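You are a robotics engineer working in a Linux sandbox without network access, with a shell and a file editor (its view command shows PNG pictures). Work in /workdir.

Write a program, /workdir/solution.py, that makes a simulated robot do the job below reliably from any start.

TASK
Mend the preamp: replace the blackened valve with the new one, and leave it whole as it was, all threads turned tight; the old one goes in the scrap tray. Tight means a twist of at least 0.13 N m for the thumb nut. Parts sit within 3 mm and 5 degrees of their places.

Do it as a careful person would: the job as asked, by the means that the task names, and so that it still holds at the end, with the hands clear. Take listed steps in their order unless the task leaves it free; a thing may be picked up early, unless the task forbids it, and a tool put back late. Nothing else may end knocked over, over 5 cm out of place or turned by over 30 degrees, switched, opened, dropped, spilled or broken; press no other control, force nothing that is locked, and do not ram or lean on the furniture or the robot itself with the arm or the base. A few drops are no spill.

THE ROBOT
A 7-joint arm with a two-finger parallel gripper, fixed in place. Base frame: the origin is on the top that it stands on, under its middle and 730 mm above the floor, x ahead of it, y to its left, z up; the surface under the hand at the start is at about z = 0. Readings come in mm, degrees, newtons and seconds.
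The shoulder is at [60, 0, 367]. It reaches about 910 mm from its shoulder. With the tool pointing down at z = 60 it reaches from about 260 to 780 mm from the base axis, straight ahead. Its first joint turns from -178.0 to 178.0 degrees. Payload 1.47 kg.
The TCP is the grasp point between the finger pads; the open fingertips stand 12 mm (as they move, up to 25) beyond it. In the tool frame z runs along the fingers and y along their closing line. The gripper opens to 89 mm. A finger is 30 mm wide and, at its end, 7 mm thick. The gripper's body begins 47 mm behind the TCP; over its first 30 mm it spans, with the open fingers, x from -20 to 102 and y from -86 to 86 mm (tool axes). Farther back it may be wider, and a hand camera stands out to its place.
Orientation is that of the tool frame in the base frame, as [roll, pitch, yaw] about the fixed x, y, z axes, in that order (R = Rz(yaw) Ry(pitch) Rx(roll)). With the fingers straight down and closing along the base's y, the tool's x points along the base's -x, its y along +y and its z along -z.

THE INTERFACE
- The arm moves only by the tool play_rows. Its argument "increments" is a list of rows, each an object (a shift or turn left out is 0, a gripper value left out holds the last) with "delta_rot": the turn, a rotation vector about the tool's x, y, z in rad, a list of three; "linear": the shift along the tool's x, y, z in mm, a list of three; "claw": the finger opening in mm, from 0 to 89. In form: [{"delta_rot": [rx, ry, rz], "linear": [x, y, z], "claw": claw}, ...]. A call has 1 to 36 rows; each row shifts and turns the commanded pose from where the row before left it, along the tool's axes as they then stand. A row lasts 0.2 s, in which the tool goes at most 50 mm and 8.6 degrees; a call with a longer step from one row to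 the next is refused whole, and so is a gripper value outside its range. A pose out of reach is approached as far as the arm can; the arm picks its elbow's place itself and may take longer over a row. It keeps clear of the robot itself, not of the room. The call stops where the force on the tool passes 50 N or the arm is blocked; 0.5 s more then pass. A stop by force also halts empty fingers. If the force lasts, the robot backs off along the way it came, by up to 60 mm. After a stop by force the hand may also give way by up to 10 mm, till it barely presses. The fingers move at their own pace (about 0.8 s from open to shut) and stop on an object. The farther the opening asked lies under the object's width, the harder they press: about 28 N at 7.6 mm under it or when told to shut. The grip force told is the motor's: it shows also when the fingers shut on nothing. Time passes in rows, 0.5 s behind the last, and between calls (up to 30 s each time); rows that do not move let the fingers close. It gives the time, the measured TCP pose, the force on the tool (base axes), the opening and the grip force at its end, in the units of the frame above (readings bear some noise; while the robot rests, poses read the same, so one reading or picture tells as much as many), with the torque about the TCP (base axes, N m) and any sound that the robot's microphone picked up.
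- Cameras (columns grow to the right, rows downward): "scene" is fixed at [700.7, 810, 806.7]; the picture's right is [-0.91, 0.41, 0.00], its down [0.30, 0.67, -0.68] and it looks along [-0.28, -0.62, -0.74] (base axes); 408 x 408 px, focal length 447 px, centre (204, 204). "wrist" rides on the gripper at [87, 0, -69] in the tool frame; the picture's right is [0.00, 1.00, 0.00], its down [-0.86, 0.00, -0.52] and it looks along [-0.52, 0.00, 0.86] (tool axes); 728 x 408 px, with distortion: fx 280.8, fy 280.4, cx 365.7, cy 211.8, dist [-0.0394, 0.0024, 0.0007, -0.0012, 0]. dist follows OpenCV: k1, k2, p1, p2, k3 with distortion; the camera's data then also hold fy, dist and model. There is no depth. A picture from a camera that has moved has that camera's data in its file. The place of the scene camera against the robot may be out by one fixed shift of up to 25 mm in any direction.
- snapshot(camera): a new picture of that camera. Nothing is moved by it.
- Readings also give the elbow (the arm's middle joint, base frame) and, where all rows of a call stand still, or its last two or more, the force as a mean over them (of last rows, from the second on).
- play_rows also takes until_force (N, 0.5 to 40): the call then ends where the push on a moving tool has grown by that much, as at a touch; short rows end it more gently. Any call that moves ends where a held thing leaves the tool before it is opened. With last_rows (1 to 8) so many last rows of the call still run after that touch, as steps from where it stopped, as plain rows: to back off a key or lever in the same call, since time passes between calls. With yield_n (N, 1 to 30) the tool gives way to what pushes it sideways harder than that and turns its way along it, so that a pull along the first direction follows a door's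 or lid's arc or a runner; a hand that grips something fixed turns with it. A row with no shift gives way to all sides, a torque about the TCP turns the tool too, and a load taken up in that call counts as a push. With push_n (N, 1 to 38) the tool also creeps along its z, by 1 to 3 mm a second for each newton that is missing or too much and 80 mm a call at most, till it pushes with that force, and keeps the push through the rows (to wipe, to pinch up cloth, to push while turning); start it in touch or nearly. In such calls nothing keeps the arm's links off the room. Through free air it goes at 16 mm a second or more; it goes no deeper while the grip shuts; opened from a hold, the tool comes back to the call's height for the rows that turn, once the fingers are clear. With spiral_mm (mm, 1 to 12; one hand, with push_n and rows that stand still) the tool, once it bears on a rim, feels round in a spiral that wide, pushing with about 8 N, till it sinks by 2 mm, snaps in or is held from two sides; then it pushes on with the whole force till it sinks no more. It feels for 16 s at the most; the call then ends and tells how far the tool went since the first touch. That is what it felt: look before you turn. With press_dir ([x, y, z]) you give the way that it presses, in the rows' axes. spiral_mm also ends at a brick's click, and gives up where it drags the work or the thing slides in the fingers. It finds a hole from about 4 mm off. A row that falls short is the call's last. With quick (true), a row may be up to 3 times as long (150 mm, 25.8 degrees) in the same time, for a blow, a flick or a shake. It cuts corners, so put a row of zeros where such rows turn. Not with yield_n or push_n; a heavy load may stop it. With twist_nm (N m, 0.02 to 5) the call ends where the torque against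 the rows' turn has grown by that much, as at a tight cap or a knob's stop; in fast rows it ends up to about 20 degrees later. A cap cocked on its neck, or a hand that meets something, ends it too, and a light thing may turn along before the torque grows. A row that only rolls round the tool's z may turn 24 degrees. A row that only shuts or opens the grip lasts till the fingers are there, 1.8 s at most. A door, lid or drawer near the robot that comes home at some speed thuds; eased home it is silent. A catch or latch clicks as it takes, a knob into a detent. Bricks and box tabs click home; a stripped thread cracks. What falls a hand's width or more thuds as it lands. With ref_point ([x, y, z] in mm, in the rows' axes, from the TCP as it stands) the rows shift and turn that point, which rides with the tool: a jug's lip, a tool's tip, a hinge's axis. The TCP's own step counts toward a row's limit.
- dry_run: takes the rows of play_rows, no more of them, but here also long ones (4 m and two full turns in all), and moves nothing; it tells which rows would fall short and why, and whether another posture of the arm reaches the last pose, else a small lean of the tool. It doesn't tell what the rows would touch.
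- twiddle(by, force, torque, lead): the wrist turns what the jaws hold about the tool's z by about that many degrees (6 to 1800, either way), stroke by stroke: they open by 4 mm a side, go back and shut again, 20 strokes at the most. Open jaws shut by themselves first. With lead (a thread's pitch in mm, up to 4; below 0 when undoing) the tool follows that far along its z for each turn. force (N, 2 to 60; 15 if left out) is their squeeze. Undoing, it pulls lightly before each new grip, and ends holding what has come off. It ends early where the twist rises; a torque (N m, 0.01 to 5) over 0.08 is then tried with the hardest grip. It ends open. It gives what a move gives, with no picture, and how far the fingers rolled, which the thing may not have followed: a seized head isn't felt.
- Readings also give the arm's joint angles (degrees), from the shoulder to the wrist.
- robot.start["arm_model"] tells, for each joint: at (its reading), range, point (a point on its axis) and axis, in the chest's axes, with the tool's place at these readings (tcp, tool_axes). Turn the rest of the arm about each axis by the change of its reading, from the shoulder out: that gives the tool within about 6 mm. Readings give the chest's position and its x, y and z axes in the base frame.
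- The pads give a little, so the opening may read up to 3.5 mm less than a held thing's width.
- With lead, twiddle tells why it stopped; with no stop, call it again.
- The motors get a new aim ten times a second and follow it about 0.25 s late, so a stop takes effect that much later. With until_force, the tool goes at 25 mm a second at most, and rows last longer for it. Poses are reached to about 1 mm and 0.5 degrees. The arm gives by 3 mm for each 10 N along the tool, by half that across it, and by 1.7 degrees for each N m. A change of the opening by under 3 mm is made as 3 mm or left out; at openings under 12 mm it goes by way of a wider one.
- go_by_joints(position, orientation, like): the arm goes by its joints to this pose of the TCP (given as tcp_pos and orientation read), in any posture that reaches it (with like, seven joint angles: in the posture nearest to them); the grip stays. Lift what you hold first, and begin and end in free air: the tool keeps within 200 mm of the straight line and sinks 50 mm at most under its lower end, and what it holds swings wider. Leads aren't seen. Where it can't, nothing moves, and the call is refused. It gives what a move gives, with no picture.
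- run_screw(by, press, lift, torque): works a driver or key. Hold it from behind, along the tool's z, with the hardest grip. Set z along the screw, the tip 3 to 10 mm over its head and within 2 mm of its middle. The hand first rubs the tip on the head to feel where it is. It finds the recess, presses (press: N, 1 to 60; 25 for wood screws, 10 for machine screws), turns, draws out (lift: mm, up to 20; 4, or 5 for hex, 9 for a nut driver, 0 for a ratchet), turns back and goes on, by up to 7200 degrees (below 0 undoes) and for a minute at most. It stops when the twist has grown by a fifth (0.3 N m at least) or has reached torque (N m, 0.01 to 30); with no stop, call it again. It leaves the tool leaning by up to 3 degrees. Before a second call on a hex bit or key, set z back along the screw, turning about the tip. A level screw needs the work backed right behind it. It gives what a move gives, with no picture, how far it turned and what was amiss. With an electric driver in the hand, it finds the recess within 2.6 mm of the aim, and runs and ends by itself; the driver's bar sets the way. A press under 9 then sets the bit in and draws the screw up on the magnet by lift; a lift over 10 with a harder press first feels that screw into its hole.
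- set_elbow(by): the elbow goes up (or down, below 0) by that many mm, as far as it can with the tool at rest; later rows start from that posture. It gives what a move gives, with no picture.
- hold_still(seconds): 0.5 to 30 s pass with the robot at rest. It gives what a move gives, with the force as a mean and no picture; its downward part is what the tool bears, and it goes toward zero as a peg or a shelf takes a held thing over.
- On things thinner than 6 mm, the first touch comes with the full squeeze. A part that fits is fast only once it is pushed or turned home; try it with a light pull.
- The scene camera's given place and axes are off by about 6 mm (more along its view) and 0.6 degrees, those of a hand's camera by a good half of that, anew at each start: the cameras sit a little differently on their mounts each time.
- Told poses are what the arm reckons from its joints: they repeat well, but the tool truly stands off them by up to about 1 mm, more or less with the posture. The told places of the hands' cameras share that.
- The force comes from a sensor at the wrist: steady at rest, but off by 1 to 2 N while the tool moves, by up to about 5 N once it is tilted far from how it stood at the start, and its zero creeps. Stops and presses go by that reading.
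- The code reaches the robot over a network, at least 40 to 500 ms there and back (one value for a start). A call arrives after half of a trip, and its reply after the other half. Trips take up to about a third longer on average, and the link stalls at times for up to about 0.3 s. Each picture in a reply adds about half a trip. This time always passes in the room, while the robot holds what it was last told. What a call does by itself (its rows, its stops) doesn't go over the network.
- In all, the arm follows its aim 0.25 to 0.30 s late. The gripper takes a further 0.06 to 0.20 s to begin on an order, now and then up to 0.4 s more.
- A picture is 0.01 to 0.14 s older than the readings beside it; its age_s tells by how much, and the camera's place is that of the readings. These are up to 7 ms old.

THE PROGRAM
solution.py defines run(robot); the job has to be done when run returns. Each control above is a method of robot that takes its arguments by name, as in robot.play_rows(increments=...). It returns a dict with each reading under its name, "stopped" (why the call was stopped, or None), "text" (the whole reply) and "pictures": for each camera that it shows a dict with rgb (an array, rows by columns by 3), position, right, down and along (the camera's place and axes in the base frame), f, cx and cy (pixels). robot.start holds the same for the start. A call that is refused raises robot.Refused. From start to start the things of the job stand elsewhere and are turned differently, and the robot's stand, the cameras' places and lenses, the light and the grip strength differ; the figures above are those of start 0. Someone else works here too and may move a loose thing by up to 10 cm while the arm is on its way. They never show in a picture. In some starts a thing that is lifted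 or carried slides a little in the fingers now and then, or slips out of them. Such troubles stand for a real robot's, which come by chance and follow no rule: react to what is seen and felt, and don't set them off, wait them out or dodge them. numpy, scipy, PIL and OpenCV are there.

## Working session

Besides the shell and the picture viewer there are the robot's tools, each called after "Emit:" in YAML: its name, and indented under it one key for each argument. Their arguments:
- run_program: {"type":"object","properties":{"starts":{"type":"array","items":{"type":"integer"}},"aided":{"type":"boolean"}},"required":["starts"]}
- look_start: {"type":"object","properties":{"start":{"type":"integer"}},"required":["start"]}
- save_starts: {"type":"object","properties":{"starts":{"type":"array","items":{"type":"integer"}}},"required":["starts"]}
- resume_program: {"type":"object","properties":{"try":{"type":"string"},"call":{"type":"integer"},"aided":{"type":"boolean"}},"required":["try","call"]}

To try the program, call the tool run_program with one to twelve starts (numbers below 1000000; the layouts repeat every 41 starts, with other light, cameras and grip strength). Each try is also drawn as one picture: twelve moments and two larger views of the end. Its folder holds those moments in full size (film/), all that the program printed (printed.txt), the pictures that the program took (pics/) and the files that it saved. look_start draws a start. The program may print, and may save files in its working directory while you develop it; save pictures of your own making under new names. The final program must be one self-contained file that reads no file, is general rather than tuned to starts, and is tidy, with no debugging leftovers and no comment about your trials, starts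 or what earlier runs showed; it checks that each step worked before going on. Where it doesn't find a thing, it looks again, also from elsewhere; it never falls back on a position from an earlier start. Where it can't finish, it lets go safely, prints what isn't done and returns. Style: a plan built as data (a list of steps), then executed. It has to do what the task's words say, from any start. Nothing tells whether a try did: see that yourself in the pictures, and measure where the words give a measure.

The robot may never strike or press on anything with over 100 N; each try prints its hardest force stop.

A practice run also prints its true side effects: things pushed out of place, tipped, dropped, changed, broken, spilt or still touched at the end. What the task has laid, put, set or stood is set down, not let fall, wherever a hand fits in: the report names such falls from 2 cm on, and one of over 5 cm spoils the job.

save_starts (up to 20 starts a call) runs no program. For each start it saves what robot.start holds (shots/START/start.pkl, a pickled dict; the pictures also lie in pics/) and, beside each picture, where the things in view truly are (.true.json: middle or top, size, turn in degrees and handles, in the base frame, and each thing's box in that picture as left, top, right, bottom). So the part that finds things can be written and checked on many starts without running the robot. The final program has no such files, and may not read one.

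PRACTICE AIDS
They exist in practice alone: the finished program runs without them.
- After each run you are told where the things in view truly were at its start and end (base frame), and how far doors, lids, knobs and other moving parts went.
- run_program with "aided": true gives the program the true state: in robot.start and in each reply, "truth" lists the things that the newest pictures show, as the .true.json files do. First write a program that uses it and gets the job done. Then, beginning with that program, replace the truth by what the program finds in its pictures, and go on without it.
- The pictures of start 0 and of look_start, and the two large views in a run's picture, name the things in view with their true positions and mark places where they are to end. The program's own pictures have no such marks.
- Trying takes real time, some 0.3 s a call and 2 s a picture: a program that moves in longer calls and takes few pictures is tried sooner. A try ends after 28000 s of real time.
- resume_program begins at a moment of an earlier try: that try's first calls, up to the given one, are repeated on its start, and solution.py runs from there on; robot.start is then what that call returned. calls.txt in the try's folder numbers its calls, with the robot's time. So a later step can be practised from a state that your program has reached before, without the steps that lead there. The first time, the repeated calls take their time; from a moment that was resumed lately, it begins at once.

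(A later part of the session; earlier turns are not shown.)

```bash
cd /workdir; cat src/20_arm.py src/30_hand.py
```

```text
# ----------------------------------------------------------------------- arm

class Chain:
    """The arm's kinematics, for many poses at once, with the elbow kept upright."""

    DRIVEN = [0, 1, 3, 4, 5, 6]
    LEVER, WRIST, EASY_REACH = 300.0, 240.0, 700.0

    def __init__(self, start):
        model = start["arm_model"]
        chest = Pose(vec(*start["chest position"]), np.array(start["chest axes"]).T)
        self.at = np.array(model["at"])
        self.low, self.high = np.array(model["range"]).T
        self.points, self.axes = chest(model["point"]), unit(np.array(model["axis"]) @ chest.R.T)
        self.tool = chest @ Pose(vec(*model["tcp"]), np.array(model["tool_axes"]).T)
        self.shoulder, self.foot = self.points[1], self.points[1] * (1, 1, 0)

    def forward(self, joints):
        """The tool's places, its axes and the Jacobians at these joint angles."""
        R, shift = np.tile(np.eye(3), (len(joints), 1, 1)), np.zeros((len(joints), 3))
        axes, points = [], []
        for axis, point, angle in zip(self.axes, self.points, np.radians(joints - self.at).T):
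            axes.append(R @ axis)
            points.append(R @ point + shift)
            swing = turn_by(axes[-1] * angle[:, None])
            R, shift = swing @ R, np.einsum("nij,nj->ni", swing, shift - points[-1]) + points[-1]
        p = R @ self.tool.p + shift
        columns = [np.hstack([np.cross(a, p - b), a * self.LEVER]) for a, b in zip(axes, points)]
        return p, R @ self.tool.R, np.stack(columns, -1)

    def descend(self, p, R, joints):
        """Damped Newton steps from these joint angles toward the poses."""
        joints = np.array(joints, float)
        for _ in range(30):
            at, axes, jacobian = self.forward(joints)
            twist = Rotation.from_matrix(R @ axes.transpose(0, 2, 1)).as_rotvec()
            miss = np.hstack([p - at, twist * self.LEVER])
            J = jacobian[:, :, self.DRIVEN]
            step = np.linalg.solve(J.transpose(0, 2, 1) @ J + 20 * np.eye(6),
                                   np.einsum("nij,ni->nj", J, miss)[..., None])[..., 0]
            joints[:, self.DRIVEN] += np.degrees(step / np.maximum(np.abs(step).max(1, keepdims=True) / 0.4, 1))
        joints[:, [4, 6]] = wrap(joints[:, [4, 6]])
        room = np.minimum(joints - self.low, self.high - joints).min(1)
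        agility = np.linalg.svd(J, compute_uv=False)[:, -1]
        ease = np.min([room / 25, agility / 60, (joints[:, 1] + 60) / 30], 0).clip(0, 1)
        return joints, np.where(np.linalg.norm(miss, axis=1) < 0.5, ease, 0)

    def solve(self, poses):
        """Joint angles for each pose and their ease, from 0 (out of reach) to 1."""
        p, R = np.array([pose.p for pose in poses]), np.array([pose.R for pose in poses])
        wrist = p - self.WRIST * R[:, :, 2] - self.shoulder
        seed = np.tile(vec(0, 10, 0, 100, 0, 60, 0), (len(poses), 1))
        seed[:, 0] = np.degrees(np.arctan2(wrist[:, 1], wrist[:, 0]))
        spare = self.forward(seed)[1].transpose(0, 2, 1) @ R
        seed[:, 6] = np.degrees(np.arctan2(spare[:, 1, 0] - spare[:, 0, 1], spare[:, 0, 0] + spare[:, 1, 1]))
        return self.descend(p, R, seed)

    def overhead(self, pose, height):
        """The pose raised to a height, and drawn in as far as that needs."""
        pose = pose.raised(max(height - pose.p[2], 0))
        wrist = pose.backed(self.WRIST).p - self.shoulder
        excess = np.hypot(*wrist[:2]) - np.sqrt(max(self.EASY_REACH ** 2 - wrist[2] ** 2, 0))
        return pose.shifted(-heading(azimuth(wrist)) * max(excess, 0))

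    def radius(self, p):
        return np.linalg.norm((p - self.shoulder)[..., :2], axis=-1)

    def bearing(self, p):
        return azimuth(p - self.shoulder)


class Arm:
    """The robot's controls, with a record of the pose that it was last told to take."""

    def __init__(self, robot):
        self.robot, self.chain = robot, Chain(robot.start)
        self.note(robot.start)
        self.aim = self.pose
        self.mount = np.zeros(6)
        self.camera = self.pose.inv() @ View(robot.start["pictures"]["wrist"]).told

    def note(self, reply):
        self.pose = Pose(vec(*reply["tcp_pos"]),
                         Rotation.from_euler("xyz", reply["orientation"], degrees=True).as_matrix())
        self.joints, self.force = vec(*reply["joint angles"]), vec(*reply["wrist_force"])
        self.gap, self.text, self.stopped = reply["finger_gap"], reply["text"], reply["stopped"]
        self.lost = "left the" in (self.stopped or "")

    def play(self, rows, end, **options):
        """Play rows that lead to a pose; tell whether they got there."""
        for first in range(0, len(rows), 36):
            self.note(self.robot.play_rows(increments=rows[first:first + 36], **options))
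            if self.stopped:
                self.aim = self.pose
                return False
        self.aim = end
        return True

    def move(self, *goals, step=40.0, claw=None, rest=0, **options):
        """Go in straight lines through some poses; tell whether nothing stopped the arm."""
        rows, here = [], self.aim
        for goal in goals:
            shift, twist = goal.p - here.p, turn_between(here.R, goal.R)
            count = int(max(np.linalg.norm(shift) / step, np.linalg.norm(twist) / np.radians(8))) + 1
            for i in range(count):
                axes = here.R @ turn_by(twist * i / count)
                rows.append({"linear": (shift @ axes / count).tolist(), "delta_rot": (twist / count).tolist()})
            here = goal
        if claw is not None:
            rows[0]["claw"] = float(claw)
        return self.play(rows + [{}] * rest, here, **options)

    def go(self, *goals, **options):
        """A move through free air."""
        if not self.move(*goals, **options):
            raise Failed(f"the arm was stopped on its way: {self.stopped}")

    def touch(self, goal, force=3.0, step=2.0):
        """Go gently toward a pose; tell whether something was met on the way."""
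        start, way = self.aim, unit(goal.p - self.aim.p)
        if self.move(goal, step=step, until_force=force):
            return False
        self.aim = Pose(start.p + way * ((self.pose.p - start.p) @ way), goal.R)
        return True

    def settle(self, goal):
        """Go to a pose in free air, and take out what the readings still show of a miss."""
        self.go(goal, step=10)
        for _ in range(3):
            miss = goal.p - self.pose.p
            if np.linalg.norm(miss * (1, 1, 0.4)) < 0.35:
                break
            self.aim = goal.shifted(-0.8 * miss)
            self.go(goal)

    def roll(self, degrees, advance=0.0, **options):
        """Roll about the tool's axis while advancing along it."""
        count = int(abs(degrees) / 23.5) + 1
        row = {"linear": [0, 0, advance / count], "delta_rot": [0, 0, float(np.radians(degrees)) / count]}
        end = self.aim.nudged(vec(0, 0, advance, 0, 0, np.radians(degrees)))
        return self.play([row] * count, end, **options)

    def grip(self, opening):
        self.play([{"claw": float(opening)}], self.aim)

    def press(self, force):
        """Push along the tool's axis, feeling round for a hole till the held thing sinks no more."""
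        self.play([{}] * 4, self.aim, push_n=force, spiral_mm=3)
        self.aim = self.pose

    def twiddle(self, degrees, torque):
        """Turn a nut on by up to some degrees; tell whether the twist rose to the torque."""
        self.note(self.robot.twiddle(by=degrees, torque=torque, lead=PITCH, force=30))
        self.aim = self.pose
        return "rose to the torque" in self.text

    def swing(self, goal, joints):
        """Go to a pose by the joints, in stages if the way bends much, and by rows if that is refused."""
        places, axes, _ = self.chain.forward(np.linspace(self.joints, joints, 13))
        way = list(map(Pose, places, axes))
        if np.linalg.norm(places[6] - places[::12].mean(0)) > 140 or places[6, 2] < places[::12, 2].min() - 25:
            self.swing(way[6], (self.joints + joints) / 2)
            return self.swing(goal, joints)
        try:
            self.note(self.robot.go_by_joints(
                position=goal.p.tolist(), like=joints.tolist(),
                orientation=Rotation.from_matrix(goal.R).as_euler("xyz", degrees=True).tolist()))
            self.aim = self.pose if self.stopped else goal
        except self.robot.Refused:
            self.move(*way[1:-1], goal)
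        if self.stopped or np.linalg.norm(self.pose.p - goal.p) > 10:
            raise Failed(f"the arm didn't get there: {self.stopped}")

    def look(self):
        view = View(self.robot.snapshot(camera="wrist")["pictures"]["wrist"], self.mount)
        view.tool = view.told @ self.camera.inv()
        view.blinds.append((hand_model(self.gap), view.tool))
        return view


# ------------------------------------------------------------------- handling

HOVER, CRUISE = 45.0, 230.0
AROUND = np.arange(0, 360, 15.0)


class Handler:
    """Looking, travelling, picking up and setting down."""

    def __init__(self, robot):
        self.arm, self.bench = Arm(robot), Bench()
        self.chain = self.arm.chain
        self.headed_for, self.shunned = self.arm.aim, []
        self.bearing = self.mat_bearing(View(robot.start["pictures"]["scene"]))

    # Looking

    def look(self):
        view = self.arm.look()
        if self.bench.held:
            view.blinds.append((self.bench.held.model, view.tool @ self.bench.grasp))
        return view

    def mat_bearing(self, view):
        """The bearing of the cutting mat, round which the job lies; None if the view doesn't show it."""
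        points = view.at_height(np.argwhere(green_pixels(view))[:, ::-1], 0.0)
        points = points[self.chain.radius(points) < 950]
        return self.chain.bearing(np.median(points, 0)) if len(points) > 1000 else None

    def view_from_above(self, bearing, radius, lean, height=390):
        pose = Pose(self.chain.foot + heading(bearing) * radius + UP * height, downward(bearing, lean))
        self.arm.swing(pose, self.chain.solve([pose])[0][0])
        return self.look()

    def survey(self):
        """Find all loose things and map the bench, from as many places as that takes."""
        arm, bench = self.arm, self.bench
        arm.go(self.chain.overhead(arm.aim, 330), claw=None if bench.held else 0)
        start = self.chain.bearing(arm.aim.p)
        for offset in (0, -60, 60, -120, 120):
            if self.bearing is None:
                self.bearing = self.mat_bearing(self.view_from_above(np.clip(start + offset, -170, 170), 430, 30))
        if self.bearing is None:
            raise Failed("the cutting mat is not to be seen")
        span = np.arange(-1000, 1000, 6)
        spots = grid(span, span, 0)
        spots = spots[(np.abs(self.chain.radius(spots) - 570) < 380) &
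                      (unit(spots - self.chain.foot) @ heading(self.bearing + 5) > 0.25)]
        views, missing = [], bench.loose()
        for places in (((25, 420, 30), (5, 570, 20), (-15, 420, 30)),
                       ((-10, 640, 25, 330), (25, 640, 25, 330), (45, 430, 15), (5, 380, 5))):
            views += [self.view_from_above(self.bearing + offset, *place) for offset, *place in places]
            bench.wood = wood_hues(views)
            if bench.wood is None:
                continue
            sight = Sight(views, bench.wood)
            missing = [part for part in missing if not bench.spot(part, sight, spots)]
            if not missing:
                bench.ground = Ground(sight, bench.things())
                return
        self.bearing = None if bench.wood is None else self.bearing
        raise Failed("can't find the " + ", the ".join(part.name for part in missing))

    def confirm(self, part, view):
        if not self.bench.confirm(part, view):
            raise Failed(f"the {part.name} isn't where it was")

    def inspect(self, part):
        """Look down on a loose part, past whatever is held, and bring its pose up to date."""
        arm, bench = self.arm, self.bench
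        skin = part.pose(part.model.skin(20))
        turns = list(product(np.arange(-150, 181, 30), (0, 25)))
        poses = [Pose(part.pose(part.model.middle), downward(azimuth(arm.aim.R[:, 0]) + angle, lean)).backed(CRUISE - 20)
                 for angle, lean in turns]
        hidden = [sum(model.hides(other.local(pose(arm.camera.p)), other.local(skin)).mean()
                      for model, other in bench.things([part, bench.tray])) for pose in poses]
        costs = self.rate(poses, arm.gap, self.load(), way=0 * UP) + np.abs(turns) @ (0.002, 0.015) + 3 * vec(*hidden)
        self.travel(poses[costs.argmin()])
        self.confirm(part, self.look())

    def check_grasp(self, view, height=None):
        """Bring the held part's place in the jaws up to date, at the height that it is felt to have; it may slip."""
        bench = self.bench
        held, slides, slack = view.tool @ bench.grasp, (0, 4, -4, 8, -8), IN_JAWS
        if height is not None:
            held, slack = held.raised(height - held.p[2]), slack * (1, 1, 0.01, 1, 1, 1)
        pads = view.tool.backed(-15)
        pose, best = None, 0.4
        for swings, freedom in (((0,), 0.02), ((0, 7, -7, 14, -14), 1)):
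            slips = sorted(product(slides, slides if height is None else (0,), swings), key=np.linalg.norm)
            guesses = [pads @ Pose(vec(x, 0, z), turn("y", swing)) @ pads.inv() @ held for x, z, swing in slips]
            found, match = best_fit([view], bench.held.model, guesses, slack * (1, 1, 1, 1, freedom, 1), pads.R)
            if match > best + 0.1:
                pose, best = found, match
            if best > 0.68:
                break
        if pose is None:
            raise Failed(f"the {bench.held.name} doesn't sit well in the jaws")
        bench.grasp = view.tool.inv() @ pose

    def check_held(self):
        """Make sure that what should be in the jaws still is."""
        part = self.bench.held
        if part and (self.arm.gap < part.width - 6 or self.arm.lost):
            part.pose, self.bench.held = self.arm.pose @ self.bench.grasp, None
            raise Failed(f"the {part.name} slipped out of the jaws")

    # Travelling

    def clearance(self, poses, gap, load=None, but=()):
        """For each tool pose, how far the hand and its load (points in the tool frame) are from obstacles."""
        hand = hand_skin(gap)
        skin = hand if load is None else np.vstack([hand, load])
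        points = np.array([pose(skin) for pose in poses])
        gaps = [self.bench.distance(points, but), 10 * points[:, :len(hand), 2]]
        rims = np.vstack([pose(model.rims) for model, pose in self.bench.things(but)] + [-1000 * UP])
        rims = np.array([pose.local(rims) for pose in poses])
        return np.hstack(gaps + [solid.distance(rims) for solid in hand_bulk(gap)]).min(1)

    def rate(self, poses, gap, load=None, but=(), way=None):
        """What it costs to come down to each tool pose: much near obstacles and limits, endless beyond them."""
        joints, ease = self.chain.solve(poses)
        costs, able = np.full(len(poses), np.inf), np.flatnonzero(ease > 0.08)
        if len(able):
            near = [poses[i] for i in able]
            hover = [pose.backed(HOVER) if way is None else pose.shifted(way) for pose in near]
            high = [self.chain.overhead(pose, CRUISE) for pose in hover]
            between = [Pose((a.p + b.p) / 2, a.R) for a, b in zip(hover, high)]
            room = np.min([self.clearance(stage, gap, load, but) for stage in (near, hover, between, high)], 0)
            ease = np.min([ease[able], self.chain.solve(hover)[1], self.chain.solve(high)[1]], 0)
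            cost = 3 * np.maximum(1 - room / 22, 0) ** 2 + 3 * np.maximum(1 - ease / 0.6, 0) ** 2
            cost += np.abs(joints[able] - self.arm.joints).max(1) / 1000
            for bad in self.shunned:
                cost += [2 * (np.linalg.norm(pose.p - bad.p) < 40 and np.linalg.norm(pose.R - bad.R) < 0.4) for pose in hover]
            costs[able] = np.where((room > 3) & (ease > 0.08), cost, np.inf)
        return costs

    def load(self):
        return self.bench.grasp(self.bench.held.model.skin(15)) if self.bench.held else None

    def travel(self, goal, claw=None):
        """Go to a pose by way of a height at which nothing is in the way."""
        arm, chain = self.arm, self.chain
        self.headed_for, gap = goal, max(arm.gap, claw or 0)
        for height in (CRUISE - 50, CRUISE, 310, 390):
            start, end = chain.overhead(arm.aim, height), chain.overhead(goal, height)
            first = chain.descend(start.p[None], start.R[None], arm.joints[None])[0][0]
            last = chain.solve([end])[0][0]
            places, axes, _ = chain.forward(np.linspace(first, last, 24))
            if self.clearance(list(map(Pose, places, axes)), gap, self.load()).min() > 30:
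                break
        if start.p[2] > arm.aim.p[2]:
            self.go(start)
        try:
            arm.swing(end, last)
        finally:
            self.check_held()
        if claw and abs(claw - arm.gap) > 2:
            arm.grip(claw)
        if np.linalg.norm(goal.p - end.p) > 0 and self.touch(goal, force=10, step=5):
            raise Failed("the hand met something on its way down")

    def go(self, *goals, **options):
        try:
            self.arm.go(*goals, **options)
        finally:
            self.check_held()

    def touch(self, goal, force=3.0, step=2.0):
        touched = self.arm.touch(goal, force, step)
        self.check_held()
        return touched

    # Picking up

    def approach(self, part, grips, opening, also=0, limit=np.inf):
        """Hover over the best of some grips on a part, and return it; None if none of them will do.

        grips are (cost, tool pose) in the part's level frame, or in its home if it is fitted.
        The part is looked at from there, and followed if it isn't where it was.
        """
        bench = self.bench
        watched = bench.preamp if part.fitted else part

        def frame_now():
            return bench.home(part) if part.fitted else part.place

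        for _ in range(4):
            before, posture = frame_now(), part.posture
            poses = [before @ grip for _, grip in grips]
            costs = np.array([cost for cost, _ in grips]) + self.rate(poses, opening, but=[watched]) + also
            if costs.min() >= limit:
                return None
            grip = grips[costs.argmin()][1]
            self.travel((before @ grip).backed(HOVER), claw=opening)
            self.confirm(watched, self.look())
            after = frame_now()
            if part.posture is not posture:
                raise Failed(f"the {part.name} doesn't lie as it did")
            if np.linalg.norm(after.p - before.p) < 12 and abs(wrap(after.yaw - before.yaw)) < 10:
                return after @ grip
        raise Failed(f"the {part.name} keeps moving")

    def come_down(self, part, grip):
        """Go from a hover to the grip on a part."""
        self.go(grip.backed(HOVER - 12))
        if self.touch(grip, force=6, step=4):
            self.go(grip.backed(HOVER))
            raise Failed(f"the fingers met something at the {part.name}")

    def shut_on(self, part):
        self.arm.grip(0)
        if not -5 < self.arm.gap - part.width < 3.5:
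            raise Failed(f"the jaws missed the {part.name}")

    def close_on(self, part, grip):
        self.come_down(part, grip)
        self.shut_on(part)

    def hold(self, part, pose):
        """Note that a part, which was at a pose, is now held, centred and squared by the jaws."""
        grasp = self.arm.pose.inv() @ pose
        axis = grasp.R[:, 2]
        waist = grasp.p + axis * ((vec(0, 0, 15) - grasp.p) @ axis)
        square = frame(axis * (1, 0, 1), grasp.R[:, 0]) @ grasp.R.T
        self.bench.held = part
        self.bench.grasp = Pose(waist * (1, 0, 1) + square @ (grasp.p - waist), square @ grasp.R)
        self.bench.set_fitted(part, False)

    def pick_up(self, part, grips, opening, also=0, limit=np.inf):
        """Pick up a loose part; tell whether any of the grips would do."""
        grip = self.approach(part, grips, opening, also, limit)
        if grip is None:
            return False
        self.close_on(part, grip)
        self.hold(part, part.pose)
        self.go(grip.raised(10), step=5)
        self.go(grip.backed(HOVER))
        return True

    # Setting down

    def resting(self, spot, axes, floor=0.0):
        """The tool pose with these axes at which the held part just rests on a floor, with its middle over a spot."""
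        load = self.load() @ axes.T
        middle = (load.min(0) + load.max(0)) / 2
        return Pose(vec(spot[0] - middle[0], spot[1] - middle[1], floor - load[:, 2].min()), axes)

    def free_places(self, turns, opening, count=250):
        """Some tool poses, each with one of these axes, that set the held part on roomy bare bench, and their costs."""
        bench = self.bench
        span = np.arange(-900, 900, 15)
        spots = grid(span, span, 0)
        spots = spots[(bench.ground.room_at(spots) > 20) & (np.abs(self.chain.radius(spots) - 490) < 180)]
        fingers = grid((-15, 15), (-opening / 2 - 8, opening / 2 + 8), 20)
        options = []
        for axes in turns:
            over = self.resting(0 * UP, axes)
            feet = spots[:, None] + over(np.vstack([self.load()[::3], fingers])) * (1, 1, 0) + UP * 5
            room = np.minimum(bench.ground.room_at(feet), bench.distance(feet)).min(1)
            costs = 4 * np.maximum(1 - room / 40, 0) ** 2 + np.linalg.norm(spots - bench.preamp.pose.p, axis=1) / 1000
            if bench.new in bench.loose():
                costs += np.maximum(1 - np.linalg.norm(feet - bench.new.pose.p, axis=2).min(1) / 130, 0)
            options += [(costs[i], over.shifted(spots[i])) for i in np.argsort(costs)[:count // len(turns)] if room[i] > 6]
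        poses = [pose for _, pose in options]
        if not poses:
            raise Failed(f"there is no room to set the {bench.held.name} down")
        return poses, np.array([cost for cost, _ in options]) + self.rate(poses, opening, self.load(), way=UP * HOVER)

    def set_down(self, goal, opening, posture):
        """Lower the held part from above a tool pose till it rests, and let go of it."""
        arm, bench = self.arm, self.bench
        if self.touch(goal.raised(9), force=5, step=5) or not self.touch(goal.raised(-9)):
            self.go(goal.raised(HOVER))
            raise Failed(f"the {bench.held.name} doesn't come to rest where it should")
        self.go(arm.aim.raised(0.5))
        part, bench.held = bench.held, None
        part.pose, part.posture = arm.pose @ bench.grasp, posture
        arm.grip(opening)
        arm.go(arm.aim.backed(HOVER), step=15)

    def park(self, turns, opening, posture, wish=None):
        """Set the held part on the bare bench.  wish rates the poses that the part would be left at."""
        bench = self.bench
        poses, costs = self.free_places(turns, opening)
        if wish:
            costs += wish([pose @ bench.grasp for pose in poses])
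        if np.isinf(costs.min()):
            raise Failed(f"there is no room to set the {bench.held.name} down")
        goal = poses[costs.argmin()]
        self.travel(goal.raised(HOVER))
        view = self.look()
        like, seen = Sight([view], bench.wood).each(BENCH, goal(self.load()) * (1, 1, 0))
        if (seen - like).sum() > 0.4 * seen.sum() + 3:
            raise Failed(f"the place for the {bench.held.name} isn't free")
        self.set_down(goal, opening, posture)
```

```bash
cd /workdir; cat src/40_job.py
```

```text
# -------------------------------------------------------------------- the job

NUT_GRIP, GUARD_GRIP, VALVE_GRIP = 27.5, 15.5, 54.0
NUT_OPEN, GUARD_OPEN, VALVE_OPEN = 32.0, 60.0, 46.0
THREAD = 2180.0
TIGHT = 0.22
UPRIGHT_REACH = 715.0


def grips_from_above(height, azimuths):
    return [(0.0, Pose(UP * height, downward(angle))) for angle in azimuths]


def lying_grips(leans, skews, rolls):
    """Grips on a lying valve that just clear the bench.  A lean above 0 points the fingers toward its pins."""
    grips = []
    for lean, skew, roll, side in product(leans, skews, rolls, (1, -1)):
        axes = turn("z", skew) @ turn("x", roll) @ downward(90 + 90 * side, lean * side)
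        if side * lean >= 0 or abs(lean) < 40:
            waist = vec(-6 * np.sign(lean * side), 0, 15)
            pose = Pose(vec(42, 0, 0) - axes @ waist, axes)
            lowest = min(pose(hand_skin(gap))[:, 2].min() for gap in (28, VALVE_OPEN + 4))
            grips.append(((skew / 25) ** 2 + (roll / 12) ** 2, pose.raised(2.5 - lowest)))
    return grips


class Job(Handler):
    """The steps of the job.  Each can be called again after it has failed."""

    drawn = 0 * UP

    def calibrate(self):
        """Fit the hand camera's place on its mount to four views of the preamp."""
        arm, bench = self.arm, self.bench
        centre = bench.preamp.pose.p * (1, 1, 0)
        self.travel(Pose(centre + UP * 240, downward(self.chain.bearing(centre) + 135)), claw=50)
        views = [self.look()]
        for height in (180, 180, 240):
            arm.roll(90)
            arm.go(Pose(centre + UP * height, arm.aim.R))
            views.append(self.look())
        around = np.arange(-150, 151, 6)
        if not bench.spot(bench.preamp, Sight(views[-1:], bench.wood), grid(around, around, 0) + centre):
            raise Failed("the preamp isn't where it was")
        tried = []
        for x, y, yaw in sorted(product((0, 5, -5), (0, 5, -5), (0, 4, -4)), key=np.linalg.norm):
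            arm.mount[:] = 0
            pose, match = fit(views, bench.preamp.model, bench.preamp.pose @ flat_pose((x, y), yaw), ON_BENCH,
                              (14, 10, 8, 6, 4, 3, 2, 2, 1.5, 1.5), calibrate=True)
            tried.append((match, pose, arm.mount.copy()))
            if match > 0.85:
                break
        match, bench.preamp.pose, mount = max(tried, key=lambda entry: entry[0])
        arm.mount[:] = mount * (match > 0.7)
        if match <= 0.7:
            raise Failed("the pictures of the preamp don't agree")

    # Bringing the preamp within reach

    def slide_preamp(self, shift):
        """Slide the preamp over the bench, holding it by its guard."""
        bench = self.bench
        grips = grips_from_above(GUARD_GRIP, (0, 180))
        ends = self.rate([(bench.home(bench.guard) @ grip).shifted(shift) for _, grip in grips], GUARD_OPEN, but=[bench.preamp])
        grip = self.approach(bench.guard, grips, GUARD_OPEN, ends)
        if grip is None:
            raise Failed("the guard is out of reach")
        self.close_on(bench.guard, grip)
        before = self.arm.pose.p
        arrived = not self.touch(grip.shifted(shift), force=28, step=3)
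        self.arm.grip(GUARD_OPEN)
        slid = (self.arm.pose.p - before) * (1, 1, 0)
        bench.preamp.pose, self.drawn = bench.preamp.pose.shifted(slid), self.drawn + slid
        self.go(self.arm.aim.raised(HOVER))
        if not bench.confirm(bench.preamp, self.look()) or not arrived:
            raise Failed("the preamp doesn't slide as it should")

    def draw_near(self):
        """Slide the preamp toward the robot if the hand can't stand upright over both nuts."""
        bench = self.bench
        studs = np.array([bench.home(nut).p for nut in bench.nuts])
        if self.chain.radius(studs).max() < UPRIGHT_REACH:
            return
        shifts = np.vstack([circle(length, 0, 24) for length in range(10, 130, 8)])
        beyond = np.maximum(self.chain.radius(studs + shifts[:, None]).max(1) - (UPRIGHT_REACH - 12), 0)
        chassis = bench.preamp.pose(Model().box(-98, 98, -37, 73, 10, 10).skin(12))
        room = np.min([bench.distance(chassis + part * shifts[:, None], but=[bench.preamp]).min(1) for part in (0.5, 1)], 0)
        costs = beyond / 4 + np.linalg.norm(shifts, axis=1) / 30 + 8 * np.maximum(1 - room / 25, 0) ** 2
        self.slide_preamp(shifts[costs.argmin()])

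    def slide_back(self):
        if np.linalg.norm(self.drawn) > 5:
            self.slide_preamp(-self.drawn)

    # Parts that are put aside and fetched again

    def fetch(self, part):
        """Have a nut or the guard in the jaws, gripped from above."""
        if self.bench.held is part:
            return
        grips, opening = ((grips_from_above(GUARD_HEIGHT + GUARD_GRIP, (0, 180)), GUARD_OPEN) if part is self.bench.guard
                          else (grips_from_above(NUT_GRIP, AROUND), NUT_OPEN + 6))
        if not self.pick_up(part, grips, opening):
            raise Failed(f"the {part.name} lies out of reach")

    def put_aside(self):
        """Set whatever is held on the bench."""
        part = self.bench.held
        if part is self.bench.guard:
            self.park([downward(angle) for angle in AROUND], GUARD_OPEN, GUARD_FLAT)
        elif part in self.bench.nuts:
            self.park([downward(angle) for angle in AROUND[::3]], NUT_OPEN, NUT_FLAT)
        elif part:
            self.park([turn("z", angle) @ self.arm.aim.R for angle in AROUND[::2]], VALVE_OPEN,
                      STANDING if (self.arm.aim @ self.bench.grasp).tilt < 10 else LYING)

    # Thumb nuts

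    def stroke(self, nut):
        """The two ends of the widest clear turn of the hand over a nut, as azimuths from its bearing."""
        centre = self.bench.home(nut).p + UP * NUT_GRIP
        offsets = np.arange(-150, 151, 15)
        poses = [Pose(centre, downward(self.chain.bearing(centre) + offset)) for offset in offsets]
        clear = (self.clearance(poses, NUT_OPEN, but=[self.bench.preamp]) > 12) & (self.chain.solve(poses)[1] > 0.05)
        labels, _ = ndimage.label(clear)
        widest = offsets[labels == 1 + np.bincount(labels, minlength=2)[1:].argmax()]
        if len(widest) < 4:
            raise Failed(f"there is no room to turn the {nut.name}")
        return widest[0], widest[-1]

    def roll_to(self, offset):
        """Roll the upright hand to an azimuth from its bearing."""
        aim = self.arm.aim
        self.arm.roll(wrap(azimuth(aim.R[:, 0]) - self.chain.bearing(aim.p)) - offset)

    def straddle(self, nut):
        """Bring the open jaws round a nut on its stud; return the ends of their stroke."""
        home = self.bench.home(nut)
        middle = self.chain.bearing(home.p) + np.mean(self.stroke(nut)) - home.yaw
        grip = self.approach(nut, grips_from_above(NUT_GRIP + nut.undone * PITCH / 360, [middle]), NUT_OPEN)
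        if grip is None:
            raise Failed(f"the {nut.name} is out of reach")
        self.come_down(nut, grip)
        return self.stroke(nut)

    def unscrew(self, nut):
        """Undo a nut and lift it off its stud."""
        arm = self.arm
        first, last = self.straddle(nut)
        span = last - first
        for _ in range(int(1.6 * THREAD / span)):
            self.roll_to(first)
            self.shut_on(nut)
            rise = min(span, THREAD - nut.undone)
            if not arm.roll(-span, -rise * PITCH / 360):
                raise Failed(f"the {nut.name} won't turn")
            nut.undone += rise
            if nut.undone > THREAD - 50:
                seat, before = arm.aim, arm.force[2]
                arm.go(seat.raised(4), step=2, rest=2)
                if arm.force[2] > before - 4:
                    self.hold(nut, arm.pose @ Pose(vec(0, 0, NUT_GRIP), turn("x", 180)))
                    self.go(seat.raised(8), step=2)
                    self.go(seat.raised(30), step=10)
                    return
                arm.go(seat)
            arm.grip(NUT_OPEN)
        raise Failed(f"the {nut.name} doesn't come off")

    def remove_nut(self, nut):
        if nut.fitted:
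            self.unscrew(nut)
        self.put_aside()

    def screw_down(self, nut):
        """Run a nut down its thread and turn it tight."""
        arm, bench = self.arm, self.bench
        first, last = self.straddle(nut)
        span, axis = last - first, arm.aim.p
        for _ in range(int(1.6 * THREAD / span)):
            self.roll_to(last)
            self.shut_on(nut)
            preload = 1.5 * (nut.undone > THREAD - 700)
            if preload:
                arm.go(arm.aim.raised(-preload))
            sink = min(span, nut.undone)
            snug = not arm.roll(span, sink * PITCH / 360, twist_nm=0.1)
            arm.grip(NUT_OPEN)
            if snug:
                break
            nut.undone -= sink
            if preload:
                arm.go(arm.aim.raised(preload))
        else:
            raise Failed(f"the {nut.name} doesn't take its thread")
        self.roll_to((first + last) / 2)
        arm.settle(Pose(vec(*axis[:2], bench.home(nut).p[2] + NUT_GRIP), downward(azimuth(arm.aim.R[:, 0]))))
        if not any(arm.twiddle(40, TIGHT) for _ in range(4)):
            raise Failed(f"the {nut.name} doesn't get tight")
        arm.grip(NUT_OPEN)
        arm.go(arm.aim.raised(HOVER))
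        nut.undone = 0

    def fit_nut(self, nut):
        bench = self.bench
        if not nut.fitted:
            self.fetch(nut)
            first, last = self.stroke(nut)
            bearing = self.chain.bearing(bench.home(nut).p)
            across = sorted(wrap(bench.preamp.pose.yaw + vec(90, -90) - bearing), key=abs)
            self.line_up(nut, STUD_TOP - GUARD_TOP, NUT_OPEN, bearing + np.clip(across, first, last))
            self.sink(nut, STUD_TOP - GUARD_TOP, 5.0)
            nut.undone = THREAD
            self.let_go(nut, NUT_OPEN)
        self.screw_down(nut)

    # Seating

    def fitting(self, part, height=0.0):
        """The tool pose that has the held part at a height over its home."""
        return self.bench.home(part).raised(height) @ self.bench.grasp.inv()

    def line_up(self, part, rim, opening, azimuths=()):
        """Bring the held part just over the rim of its home; a round one with the hand at one of some azimuths.

        It is first set on the rim a little aside: the height felt there lets a picture tell just how it is held.
        """
        arm, bench = self.arm, self.bench
        spins = [azimuth(self.fitting(part).R[:, 0]) - angle for angle in azimuths] or [0]
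        grasps = [bench.grasp @ flat_pose(0 * UP, spin) for spin in spins]
        costs = self.rate([bench.home(part) @ grasp.inv() for grasp in grasps], opening, but=[bench.preamp])
        if np.isinf(costs.min()):
            raise Failed(f"the place of the {part.name} is out of reach")
        bench.grasp = grasps[(costs + 0.2 * np.arange(len(costs))).argmin()]
        for _ in range(3):
            before = bench.preamp.pose
            self.travel(self.fitting(part, rim + 25))
            view = self.look()
            self.check_grasp(view)
            self.confirm(bench.preamp, view)
            if np.linalg.norm(bench.preamp.pose.p - before.p) < 12:
                break
        aside = self.fitting(part, rim).shifted(2.2 * arm.aim.R[:, 1])
        self.go(aside.raised(25), aside.raised(10), step=10)
        if not self.touch(aside.raised(-6)):
            raise Failed(f"the {part.name} meets no rim")
        self.check_grasp(self.look(), bench.home(part).p[2] + rim)
        self.go(arm.aim.raised(3))

    def sink(self, part, rim, depth):
        """Lower a part that is lined up till it sinks by a depth below the rim, lifting it for each new try."""
        arm, bench = self.arm, self.bench
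        for miss in [*np.zeros((3, 3)), *circle(0.7, 0, 6), *circle(1.4, 0, 8)]:
            goal = self.fitting(part, rim).shifted(miss)
            arm.settle(goal.raised(3))
            self.touch(goal.raised(-depth - 4), force=4)
            sunk = goal.p[2] - arm.pose.p[2]
            if sunk > max(depth / 2, depth - 4):
                return
            self.check_grasp(self.look(), bench.home(part).p[2] + rim if sunk < 0.6 else None)
            self.go(arm.aim.raised(3 + max(sunk, 0)))
        raise Failed(f"the {part.name} doesn't go into its place")

    def let_go(self, part, opening):
        """Leave the held part fitted."""
        self.bench.held = None
        self.bench.set_fitted(part, True)
        self.arm.go(self.arm.aim.raised(0.5))
        self.arm.grip(opening)
        self.arm.go(self.arm.aim.raised(HOVER), step=15)

    # The guard

    def lift_out(self, part, grips, opening, height, force):
        """Grip a fitted part and draw it straight up."""
        grip = self.approach(part, grips, opening)
        if grip is None:
            raise Failed(f"the {part.name} is out of reach")
        self.close_on(part, grip)
        home = self.bench.home(part)
        if self.arm.touch(grip.raised(height), force):
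            self.arm.go(grip)
            raise Failed(f"the {part.name} is stuck")
        self.hold(part, home.raised(height))
        self.check_held()
        self.go(grip.raised(height + 25))

    def remove_guard(self):
        if self.bench.guard.fitted:
            self.lift_out(self.bench.guard, grips_from_above(GUARD_GRIP, (0, 180)), GUARD_OPEN, 16, 12)
        self.put_aside()

    def fit_guard(self):
        guard = self.bench.guard
        self.fetch(guard)
        self.line_up(guard, 12.0, GUARD_OPEN)
        self.sink(guard, 12.0, 12.0)
        self.let_go(guard, GUARD_OPEN)

    # The valves

    def tell_valves_apart(self):
        """See which of the two fitted valves is the blackened one, from as many sides as that takes."""
        bench = self.bench
        sockets = [Pose(vec(SOCKET * side, 0, SOCKET_TOP)) for side in (-1, 1)]
        for angle in (-90, 90, -45, 135):
            self.travel(bench.preamp.place @ Pose(UP * 160 - 30 * heading(angle), downward(angle)), claw=80)
            view = self.look()
            self.confirm(bench.preamp, view)
            signs = np.subtract(*(soundness(view, bench.preamp.pose @ socket) for socket in sockets))
            if abs(np.sign(signs).sum()) == 2 and np.abs(signs).min() > 0.08:
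                bench.old.home = bench.new.home = sockets[int(signs[0] > 0)]
                return
        raise Failed("the two valves look alike")

    def pull_old_valve(self):
        bench = self.bench
        if bench.old.fitted:
            self.lift_out(bench.old, grips_from_above(VALVE_GRIP, (0, 180, 20, 160, -20, 200)), VALVE_OPEN, 22, 30)

    def scrap_old_valve(self):
        """Lay the old valve in the tray, as flat as the hand can, and see that it lies there."""
        bench, old = self.bench, self.bench.old
        if bench.held is not old:
            if old.posture is SCRAPPED:
                return
            self.fetch_valve(old)
        self.inspect(bench.tray)
        tray = bench.tray.pose
        turns = [downward(tray.yaw + angle, lean) for angle in AROUND for lean in range(0, 66, 5)]
        poses = [self.resting(tray.p, axes, TRAY_FLOOR) for axes in turns]
        across, _, slope = np.array([(pose @ bench.grasp).R[:, 2] @ tray.R for pose in poses]).T
        costs = self.rate(poses, VALVE_OPEN, way=UP * HOVER) + 3 * slope ** 2 + 2 * across ** 2
        if np.isinf(costs.min()):
            raise Failed("the scrap tray is out of reach")
        goal = poses[costs.argmin()]
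        self.travel(goal.raised(HOVER))
        self.set_down(goal, VALVE_OPEN - 6, SCRAPPED)
        self.inspect(old)
        if old.posture is not SCRAPPED:
            raise Failed("the blackened valve doesn't lie in the tray")

    def fetch_valve(self, valve):
        """Pick up a loose valve in any way."""
        grips = (grips_from_above(PIN + VALVE_GRIP, AROUND) if valve.posture is STANDING else
                 lying_grips((0, 20, -20, 35, -35, 50, -50), (0, 15, -15, 30, -30, 45, -45), (0, 10, -10, 20, -20)))
        if not self.pick_up(valve, grips, VALVE_OPEN + 4):
            raise Failed(f"the {valve.name} lies out of reach")

    def stand_new_valve(self):
        """Stand the new valve on its pins, so that it can be gripped from above."""
        bench, new = self.bench, self.bench.new
        grips = lying_grips((55, 60, 51), (0, 10, -10, 20, -20, 30, -30), (0,))
        self.inspect(new)
        if new.posture is STANDING:
            return
        if not self.pick_up(new, grips, VALVE_OPEN + 4, limit=2.0):
            self.fetch_valve(new)

            def next_pick(poses):
                return self.rate([flat_pose(pose.p, azimuth(pose.R[:, 2])) @ grips[0][1] for pose in poses], VALVE_OPEN + 4)

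            level = frame(vec(1, 0, 0), UP) @ frame(bench.grasp.R[:, 2], -UP).T
            self.park([turn("z", angle) @ level for angle in AROUND], VALVE_OPEN, LYING, next_pick)
            if not self.pick_up(new, grips, VALVE_OPEN + 4):
                raise Failed("the new valve lies out of reach")
        self.check_grasp(self.look())
        self.park([turn("z", angle) @ bench.grasp.R.T for angle in AROUND], VALVE_OPEN + 4, STANDING)

    def fit_new_valve(self):
        arm, bench = self.arm, self.bench
        new = bench.new
        self.stand_new_valve()
        centre = new.pose.p * (1, 1, 0) + UP * (PIN + VALVE_GRIP + HOVER)
        angle = None
        for offset in (0, 120, -120):
            if angle is None:
                self.travel(Pose(centre, downward(self.chain.bearing(centre) + offset)), claw=VALVE_OPEN)
                view = self.look()
                if not bench.confirm(new, view) or new.posture is not STANDING:
                    raise Failed("the new valve doesn't stand where it was put")
                angle = stripe_angle([view], new.pose)
        if angle is None:
            raise Failed("the stripe on the new valve is not to be seen")
        stripe = new.pose.yaw + angle - 90
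        offsets = (50, -50, 40, -40, 60, -60)
        inserting = [bench.home(new) @ Pose(UP * VALVE_GRIP, downward(offset - 90)) for offset in offsets]
        grips = grips_from_above(PIN + VALVE_GRIP, [stripe + offset - new.place.yaw for offset in offsets])
        if not self.pick_up(new, grips, VALVE_OPEN, self.rate(inserting, VALVE_OPEN - 6)):
            raise Failed("the new valve stands out of reach")
        view = self.look()
        self.check_grasp(view)
        angle = stripe_angle([view], view.tool @ bench.grasp)
        if angle is None:
            raise Failed("the stripe on the new valve is not to be seen")
        bench.grasp = bench.grasp @ flat_pose(0 * UP, angle)
        self.press_home(new)
        self.let_go(new, VALVE_OPEN - 6)

    def press_home(self, valve):
        """Put the held valve's pins into their holes and push it till it snaps in."""
        arm = self.arm
        self.line_up(valve, PIN, VALVE_OPEN - 6)
        for _ in range(3):
            arm.settle(self.fitting(valve, PIN + 3))
            self.touch(self.fitting(valve, PIN - 3))
            arm.press(24)
            self.check_held()
            if arm.pose.p[2] < self.fitting(valve).p[2] + 2:
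                return
            self.go(Pose(arm.aim.p, self.fitting(valve).R).raised(PIN), step=3)
            self.check_grasp(self.look())
        raise Failed("the new valve doesn't go home")

    def recover(self):
        """After a failure: get the hand clear and empty, and take a fresh look at the bench."""
        arm = self.arm
        arm.aim = arm.pose
        self.shunned.append(self.headed_for)
        if not self.bench.held:
            arm.grip(max(arm.gap + 14, NUT_OPEN) if arm.gap < 70 else arm.gap)
        if arm.aim.p[2] < CRUISE - HOVER:
            self.touch(arm.aim.backed(HOVER), force=15, step=5)
        if self.bench.held:
            self.put_aside()
        self.survey()


# ------------------------------------------------------------------- the plan

TRIES = 4


def make_plan(job):
    """The steps in their order: what each is called, what does it, and on what."""
    left, right = job.bench.nuts
    return [
        ("find the things on the bench", job.survey),
        ("calibrate the hand camera", job.calibrate),
        ("bring the preamp within reach", job.draw_near),
        ("take off the left thumb nut", job.remove_nut, left),
        ("take off the right thumb nut", job.remove_nut, right),
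        ("take off the guard", job.remove_guard),
        ("tell which valve is blackened", job.tell_valves_apart),
        ("pull the blackened valve", job.pull_old_valve),
        ("lay the blackened valve in the scrap tray", job.scrap_old_valve),
        ("fit the new valve", job.fit_new_valve),
        ("put the guard back", job.fit_guard),
        ("screw on the left thumb nut", job.fit_nut, left),
        ("screw on the right thumb nut", job.fit_nut, right),
        ("slide the preamp back", job.slide_back),
    ]


def carry_out(job, name, action, *arguments):
    """Do a step, recovering and trying again if it fails; tell whether it worked."""
    for attempt in range(TRIES):
        try:
            if attempt:
                job.recover()
            action(*arguments)
            return True
        except Failed as trouble:
            print(f"Trying to {name}: {trouble}.")
    return False


def run(robot):
    job = Job(robot)
    plan = make_plan(job)
    for number, step in enumerate(plan):
        if not carry_out(job, *step):
            print("Not done: " + "; ".join(name for name, *_ in plan[number:]) + ".")
            return
    print("The preamp is mended.")
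```

```bash
cd /workdir; cat dev/trace.py dev/util.py dev/sub.py
```

```text
# ---- development trace
import pickle as _pk, time as _tm, traceback as _tb
_LOG=open('trace.txt','w'); _TRUTH=[]; _VIEWS=[]
def L(*a):
    _LOG.write(' '.join(np.array2string(x,precision=2,suppress_small=True) if isinstance(x,np.ndarray) else f'{x:.2f}' if isinstance(x,float) else str(x) for x in a)+'\n'); _LOG.flush()
class _Robot:
    def __init__(s,r): s.r=r; s.start=r.start; s.Refused=r.Refused; s.n=0
    def __getattr__(s,name):
        f=getattr(s.r,name)
        def g(**k):
            s.n+=1
            try: o=f(**k)
            except s.Refused as e:
                L(f'#{s.n} REFUSED',e,{a:np.round(b).tolist() for a,b in k.items() if a!='increments'},'from',s.q); raise
            s.q=o.get('joint angles')
            if o.get('truth'): _TRUTH[:]=o['truth']
            if name=='snapshot': L(f'#{s.n} look'); return o
            x=o['text'].split('chest axes')[-1].split('\n')[1:]
            opts={a:b for a,b in k.items() if a not in('increments','position','orientation','like','camera')}
            import sys; fr=sys._getframe(1); st=[]
            while fr and len(st)<12:
                if fr.f_code.co_name not in('play','go','move','carry_out','run','g','w','<module>','_run0'): st.append(fr.f_code.co_name)
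                if fr.f_code.co_name=='carry_out': break
                fr=fr.f_back
            L(f'#{s.n}',o['t'],'<'.join(st[:3]),opts or '',o['tcp_pos'],'az',round(wrap(o['orientation'][2]),1),'q7',round(o['joint angles'][6]),'F',o['wrist_force'],'Mz',o['moment'][2],'gap',o['finger_gap'],'STOP '+o['stopped'][:110] if o['stopped'] else '',' | '.join(l[:160] for l in x if l and not l.startswith(('mean','picture','stopped'))))
            if o.get('truth'): _TRUTH[:]=o['truth']
            return o
        return g
def _wrap(cls,name,after):
    f=getattr(cls,name)
    def w(s,*a,**k):
        r=f(s,*a,**k); after(s,r,*a); return r
    setattr(cls,name,w)
def _truth(part):
    p=part.pose((0,0,25)) if 'valve' in part.name else part.pose((0,18,0)) if part.name=='preamp' else part.pose.p
    c=[t for t in _TRUTH if part.name.split()[-1] in t['name'].split()[-1:]]
    if not c: return ''
    t=min(c,key=lambda t:np.linalg.norm(np.array(t.get('centre',t.get('top')))[:2]-p[:2]))
    return f"err {np.round(p[:2]-t.get('centre',t.get('top'))[:2],1)} true z {t.get('centre',t.get('top'))[2]} yaw {t['yaw']} tilt {t.get('tilt')}"
def _seen(s,r,part,*a): L('   seen',part.name,r,*((part.pose.p,part.pose.yaw,_truth(part)) if r else ()))
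_wrap(Bench,'spot',_seen); _wrap(Bench,'confirm',_seen)
_wrap(Handler,'check_grasp',lambda s,r,v,*a:L('   grasp',s.bench.grasp.p,np.degrees(Rotation.from_matrix(s.bench.grasp.R).as_euler('xyz')),'vs home',*([s.bench.home(s.bench.held).local((v.tool@s.bench.grasp).p)] if a else [])))
_wrap(Handler,'hold',lambda s,r,*a:L('   hold',s.bench.grasp.p,np.degrees(Rotation.from_matrix(s.bench.grasp.R).as_euler('xyz'))))
def _keep(s,v):
    b=s.bench; _VIEWS.append(dict(n=s.arm.robot.n,told=(v.told.p,v.told.R),mount=v.mount.copy(),tool=(v.tool.p,v.tool.R),gap=s.arm.gap,wood=b.wood,truth=list(_TRUTH),held=b.held and b.held.name,grasp=b.held and (b.grasp.p,b.grasp.R),
        parts={p.name:(p.fitted,p.pose and (p.pose.p,p.pose.R)) for p in b.parts}))
_wrap(Handler,'look',_keep)
_fit0=fit; _best0=best_fit; _quiet=[0]
def _say(tag,model,pose,r): L('  ',tag,len(model.points),'match',float(r[1]),'moved',r[0].p-pose.p,np.degrees(turn_between(pose.R,r[0].R)))
def fit(views,model,pose,*a,**k):
    r=_fit0(views,model,pose,*a,**k)
    if _quiet[0]: _quiet[0]+=1
    else: _say('fit',model,pose,r)
    return r
def best_fit(views,model,gs,*a,**k):
    _quiet[0]=1; r=_best0(views,model,gs,*a,**k); _say(f'best({_quiet[0]-1})',model,gs[0],r); _quiet[0]=0; return r
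_search0=Sight.search
def _search(s,*a,**k):
    r=_search0(s,*a,**k); L('   search',[(round(x[0],2),np.round(x[1].p[:2]).astype(int).tolist()) for x in r]); return r
Sight.search=_search
_sound0=soundness
def soundness(v,p):
    r=_sound0(v,p); L('   sound',r); return r
_stripe0=stripe_angle
def stripe_angle(v,p):
    r=_stripe0(v,p); L('   stripe',r,None if r is None else wrap(r+p.yaw),[(t['yaw']) for t in _TRUTH if t['name']=='valve']); return r
_carry0=carry_out
def carry_out(job,name,*a):
    L('==',name,round(_tm.process_time())); return _carry0(job,name,*a)
_F0=Failed.__init__
def _F(s,m): _F0(s,m); L('   FAILED',m)
Failed.__init__=_F
_run0=run
def run(robot):
    try: _run0(_Robot(robot))
    finally: _pk.dump(_VIEWS,open('views.pkl','wb'))
import glob,json,pickle,sys,os,numpy as np,cv2
from PIL import Image
def source(): return ''.join(open(f).read() for f in sorted(glob.glob('/workdir/src/*.py')))
exec(compile(source(),'/workdir/solution.py','exec'),globals())
CAMT=Pose(vec(87.6,0.0,-69.4),np.column_stack([vec(0,1,0),vec(-0.857,0,-0.515),vec(-0.515,0,0.857)]))
def load(png,mount,gap=89,camt=None):
    pic=json.load(open(png.replace('.png','.json'))); pic['rgb']=np.array(Image.open(png).convert('RGB'))
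    v=View(pic,mount)
    if 'wrist' in png: v.tool=v.told@(camt or CAMT).inv(); v.blinds=[(hand_model(gap),v.tool)]
    return v
def overlay(v,items,sc=3,crop=None,others=()):
    im=cv2.resize(np.clip(v.rgb*1.25,0,255).astype(np.uint8),None,fx=sc,fy=sc,interpolation=cv2.INTER_CUBIC)
    al=[]
    for m,pose in items:
        eye=pose.local(v.camera.p); P,T=m.edges(eye); W=pose(P)
        k=v.shows(W,owner=m)&~m.hides(eye,P)
        for o,w in others: k&=~o.hides(w.local(v.camera.p),w.local(W),1.0)
        uv=(v.project(W[k])+0.5)*sc-0.5; al.append(uv)
        for u in uv: cv2.circle(im,(int(round(u[0]*16)),int(round(u[1]*16))),16,(0,255,255),-1,cv2.LINE_AA,4)
    if crop=='auto':
        al=np.vstack(al)
        if len(al):
            lo=np.maximum(al.min(0)-30,0).astype(int); hi=(al.max(0)+30).astype(int); im=im[lo[1]:hi[1],lo[0]:hi[0]]
    elif crop: im=im[crop[1]*sc:crop[3]*sc,crop[0]*sc:crop[2]*sc]
    return im
def tile(ims,cols,out='/workdir/dev/t.png',size=None):
    if size: ims=[cv2.resize(i,None,fx=min(size[0]/i.shape[1],size[1]/i.shape[0]),fy=min(size[0]/i.shape[1],size[1]/i.shape[0]),interpolation=cv2.INTER_AREA) for i in ims]
    w=max(i.shape[1] for i in ims);h=max(i.shape[0] for i in ims); rows=-(-len(ims)//cols)
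    O=np.zeros((h*rows,w*cols,3),np.uint8)
    for k,i in enumerate(ims): O[k//cols*h:k//cols*h+i.shape[0],k%cols*w:k%cols*w+i.shape[1]]=i
    Image.fromarray(O).save(out)
np.set_printoptions(precision=2,suppress=True,linewidth=170)
def collected(folder):
    log,truth,cp,cR,az=pickle.load(open(folder+'/log.pkl','rb')); files=sorted(glob.glob(folder+'/pics/*wrist.png'))[1:]
    cam=Pose(cp,cR); mount=np.zeros(6); out={}
    for (tag,pic,gap,*_),f in zip(log,files):
        pic=dict(pic,rgb=np.array(Image.open(f).convert('RGB'))); v=View(pic,mount); v.tool=v.told@cam.inv(); v.blinds=[(hand_model(gap),v.tool)]; v.gap=gap
        out.setdefault(tag,[]).append(v)
    T={}
    for t in truth: T[t['name'] if not(t['name']=='valve' and t['centre'][2]<30) else 'spare']=flat_pose(t['centre'],t['yaw'])
    T['preamp']=flat_pose(T['valve guard'].p,T['valve guard'].yaw)
    return out,T,mount
def dimfit(build,D0,groups,free,spans=(6,5,4,3,2,2,1.5,1.5),prior=2):
    "groups: list of [views, pose, slack6]"
    D=dict(D0); n=len(free); x=np.r_[[D[k] for k in free],np.zeros(6*len(groups))]; x0=x.copy()
    sl=np.r_[np.full(n,prior),np.concatenate([g[2] for g in groups])]
    def setx(x):
        D.update(zip(free,x[:n])); return build(type('D',(),D)),[g[1].nudged(x[n+6*i:n+6*i+6]) for i,g in enumerate(groups)]
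    for span in spans:
        m,ps=setx(x); obs=[]
        for gi,g in enumerate(groups):
            for v in g[0]:
                A=ps[gi]; eye=A.local(v.camera.p); P,T=m.edges(eye); k=np.where(v.shows(A(P),span+2)&~m.hides(eye,P))[0]
                uv=v.project(A(P[k])); t=unit(v.project(A(P[k]+.01*T[k]))-uv); nn=t[:,::-1]*(1,-1); off,st=find_edges(v,uv,nn,span)
                obs.append((gi,v,k,uv+nn*off[:,None],nn,np.sqrt(np.clip((st-.15)/.6,0,1))))
        def res(x):
            m,ps=setx(x); r=[]
            for gi,v,k,q,nn,w in obs:
                A=ps[gi]; P,T=m.edges(A.local(v.camera.p)); r.append(w*((v.project(A(P[np.minimum(k,len(P)-1)]))-q)*nn).sum(1)/(0.3*span))
            return np.concatenate(r+[(x-x0)/sl])
        r=res(x); J=np.stack([(res(x+1e-6*e)-r)/1e-6 for e in np.eye(len(x))],1); N=len(r)-len(x); d=np.zeros(len(x))
        for it in range(5):
            w=1/(1+(r+J@d)**2); w[N:]=1; d=-np.linalg.solve(J.T@(J*w[:,None]),J.T@(w*r))
        x=x+d
    print('res',np.median(np.abs(res(x)[:N]))*.3*span,{k:round(float(D[k]),2) for k in free})
    return setx(x)
def runviews(folder):
    R=pickle.load(open(folder+'/views.pkl','rb')); files=sorted(glob.glob(folder+'/pics/*wrist.png')); files=files[len(files)-len(R):]; out={}
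    models={'guard':guard_model(),'nut':nut_model(),'valve':valve_model(46,12)}
    for r,f in zip(R,files):
        pic=json.load(open(f.replace('.png','.json'))); pic['rgb']=np.array(Image.open(f).convert('RGB'))
        v=View(pic,r['mount']); v.told=Pose(*r['told']); v.tool=Pose(*r['tool']); v.blinds=[(hand_model(r['gap']),v.tool)]; v.r=r; v.file=f
        v.parts={k:(p[1] and Pose(*p[1])) for k,p in r['parts'].items()}; v.held=None
        if r['held']:
            v.held=models[r['held'].split()[-1]]; v.grasp=Pose(*r['grasp']); v.blinds.append((v.held,v.tool@v.grasp))
        out[r['n']]=v
    return out
def sub(p,*pairs):
    p='/workdir/'+p; s=open(p).read()
    for a,b in zip(pairs[::2],pairs[1::2]):
        assert s.count(a)==1,(p,a,s.count(a))
        s=s.replace(a,b)
    open(p,'w').write(s)
def between(p,a,b,new):
    p='/workdir/'+p; s=open(p).read(); i=s.index(a); j=s.index(b,i+1) if b else len(s)
    open(p,'w').write(s[:i]+new+s[j:])
```

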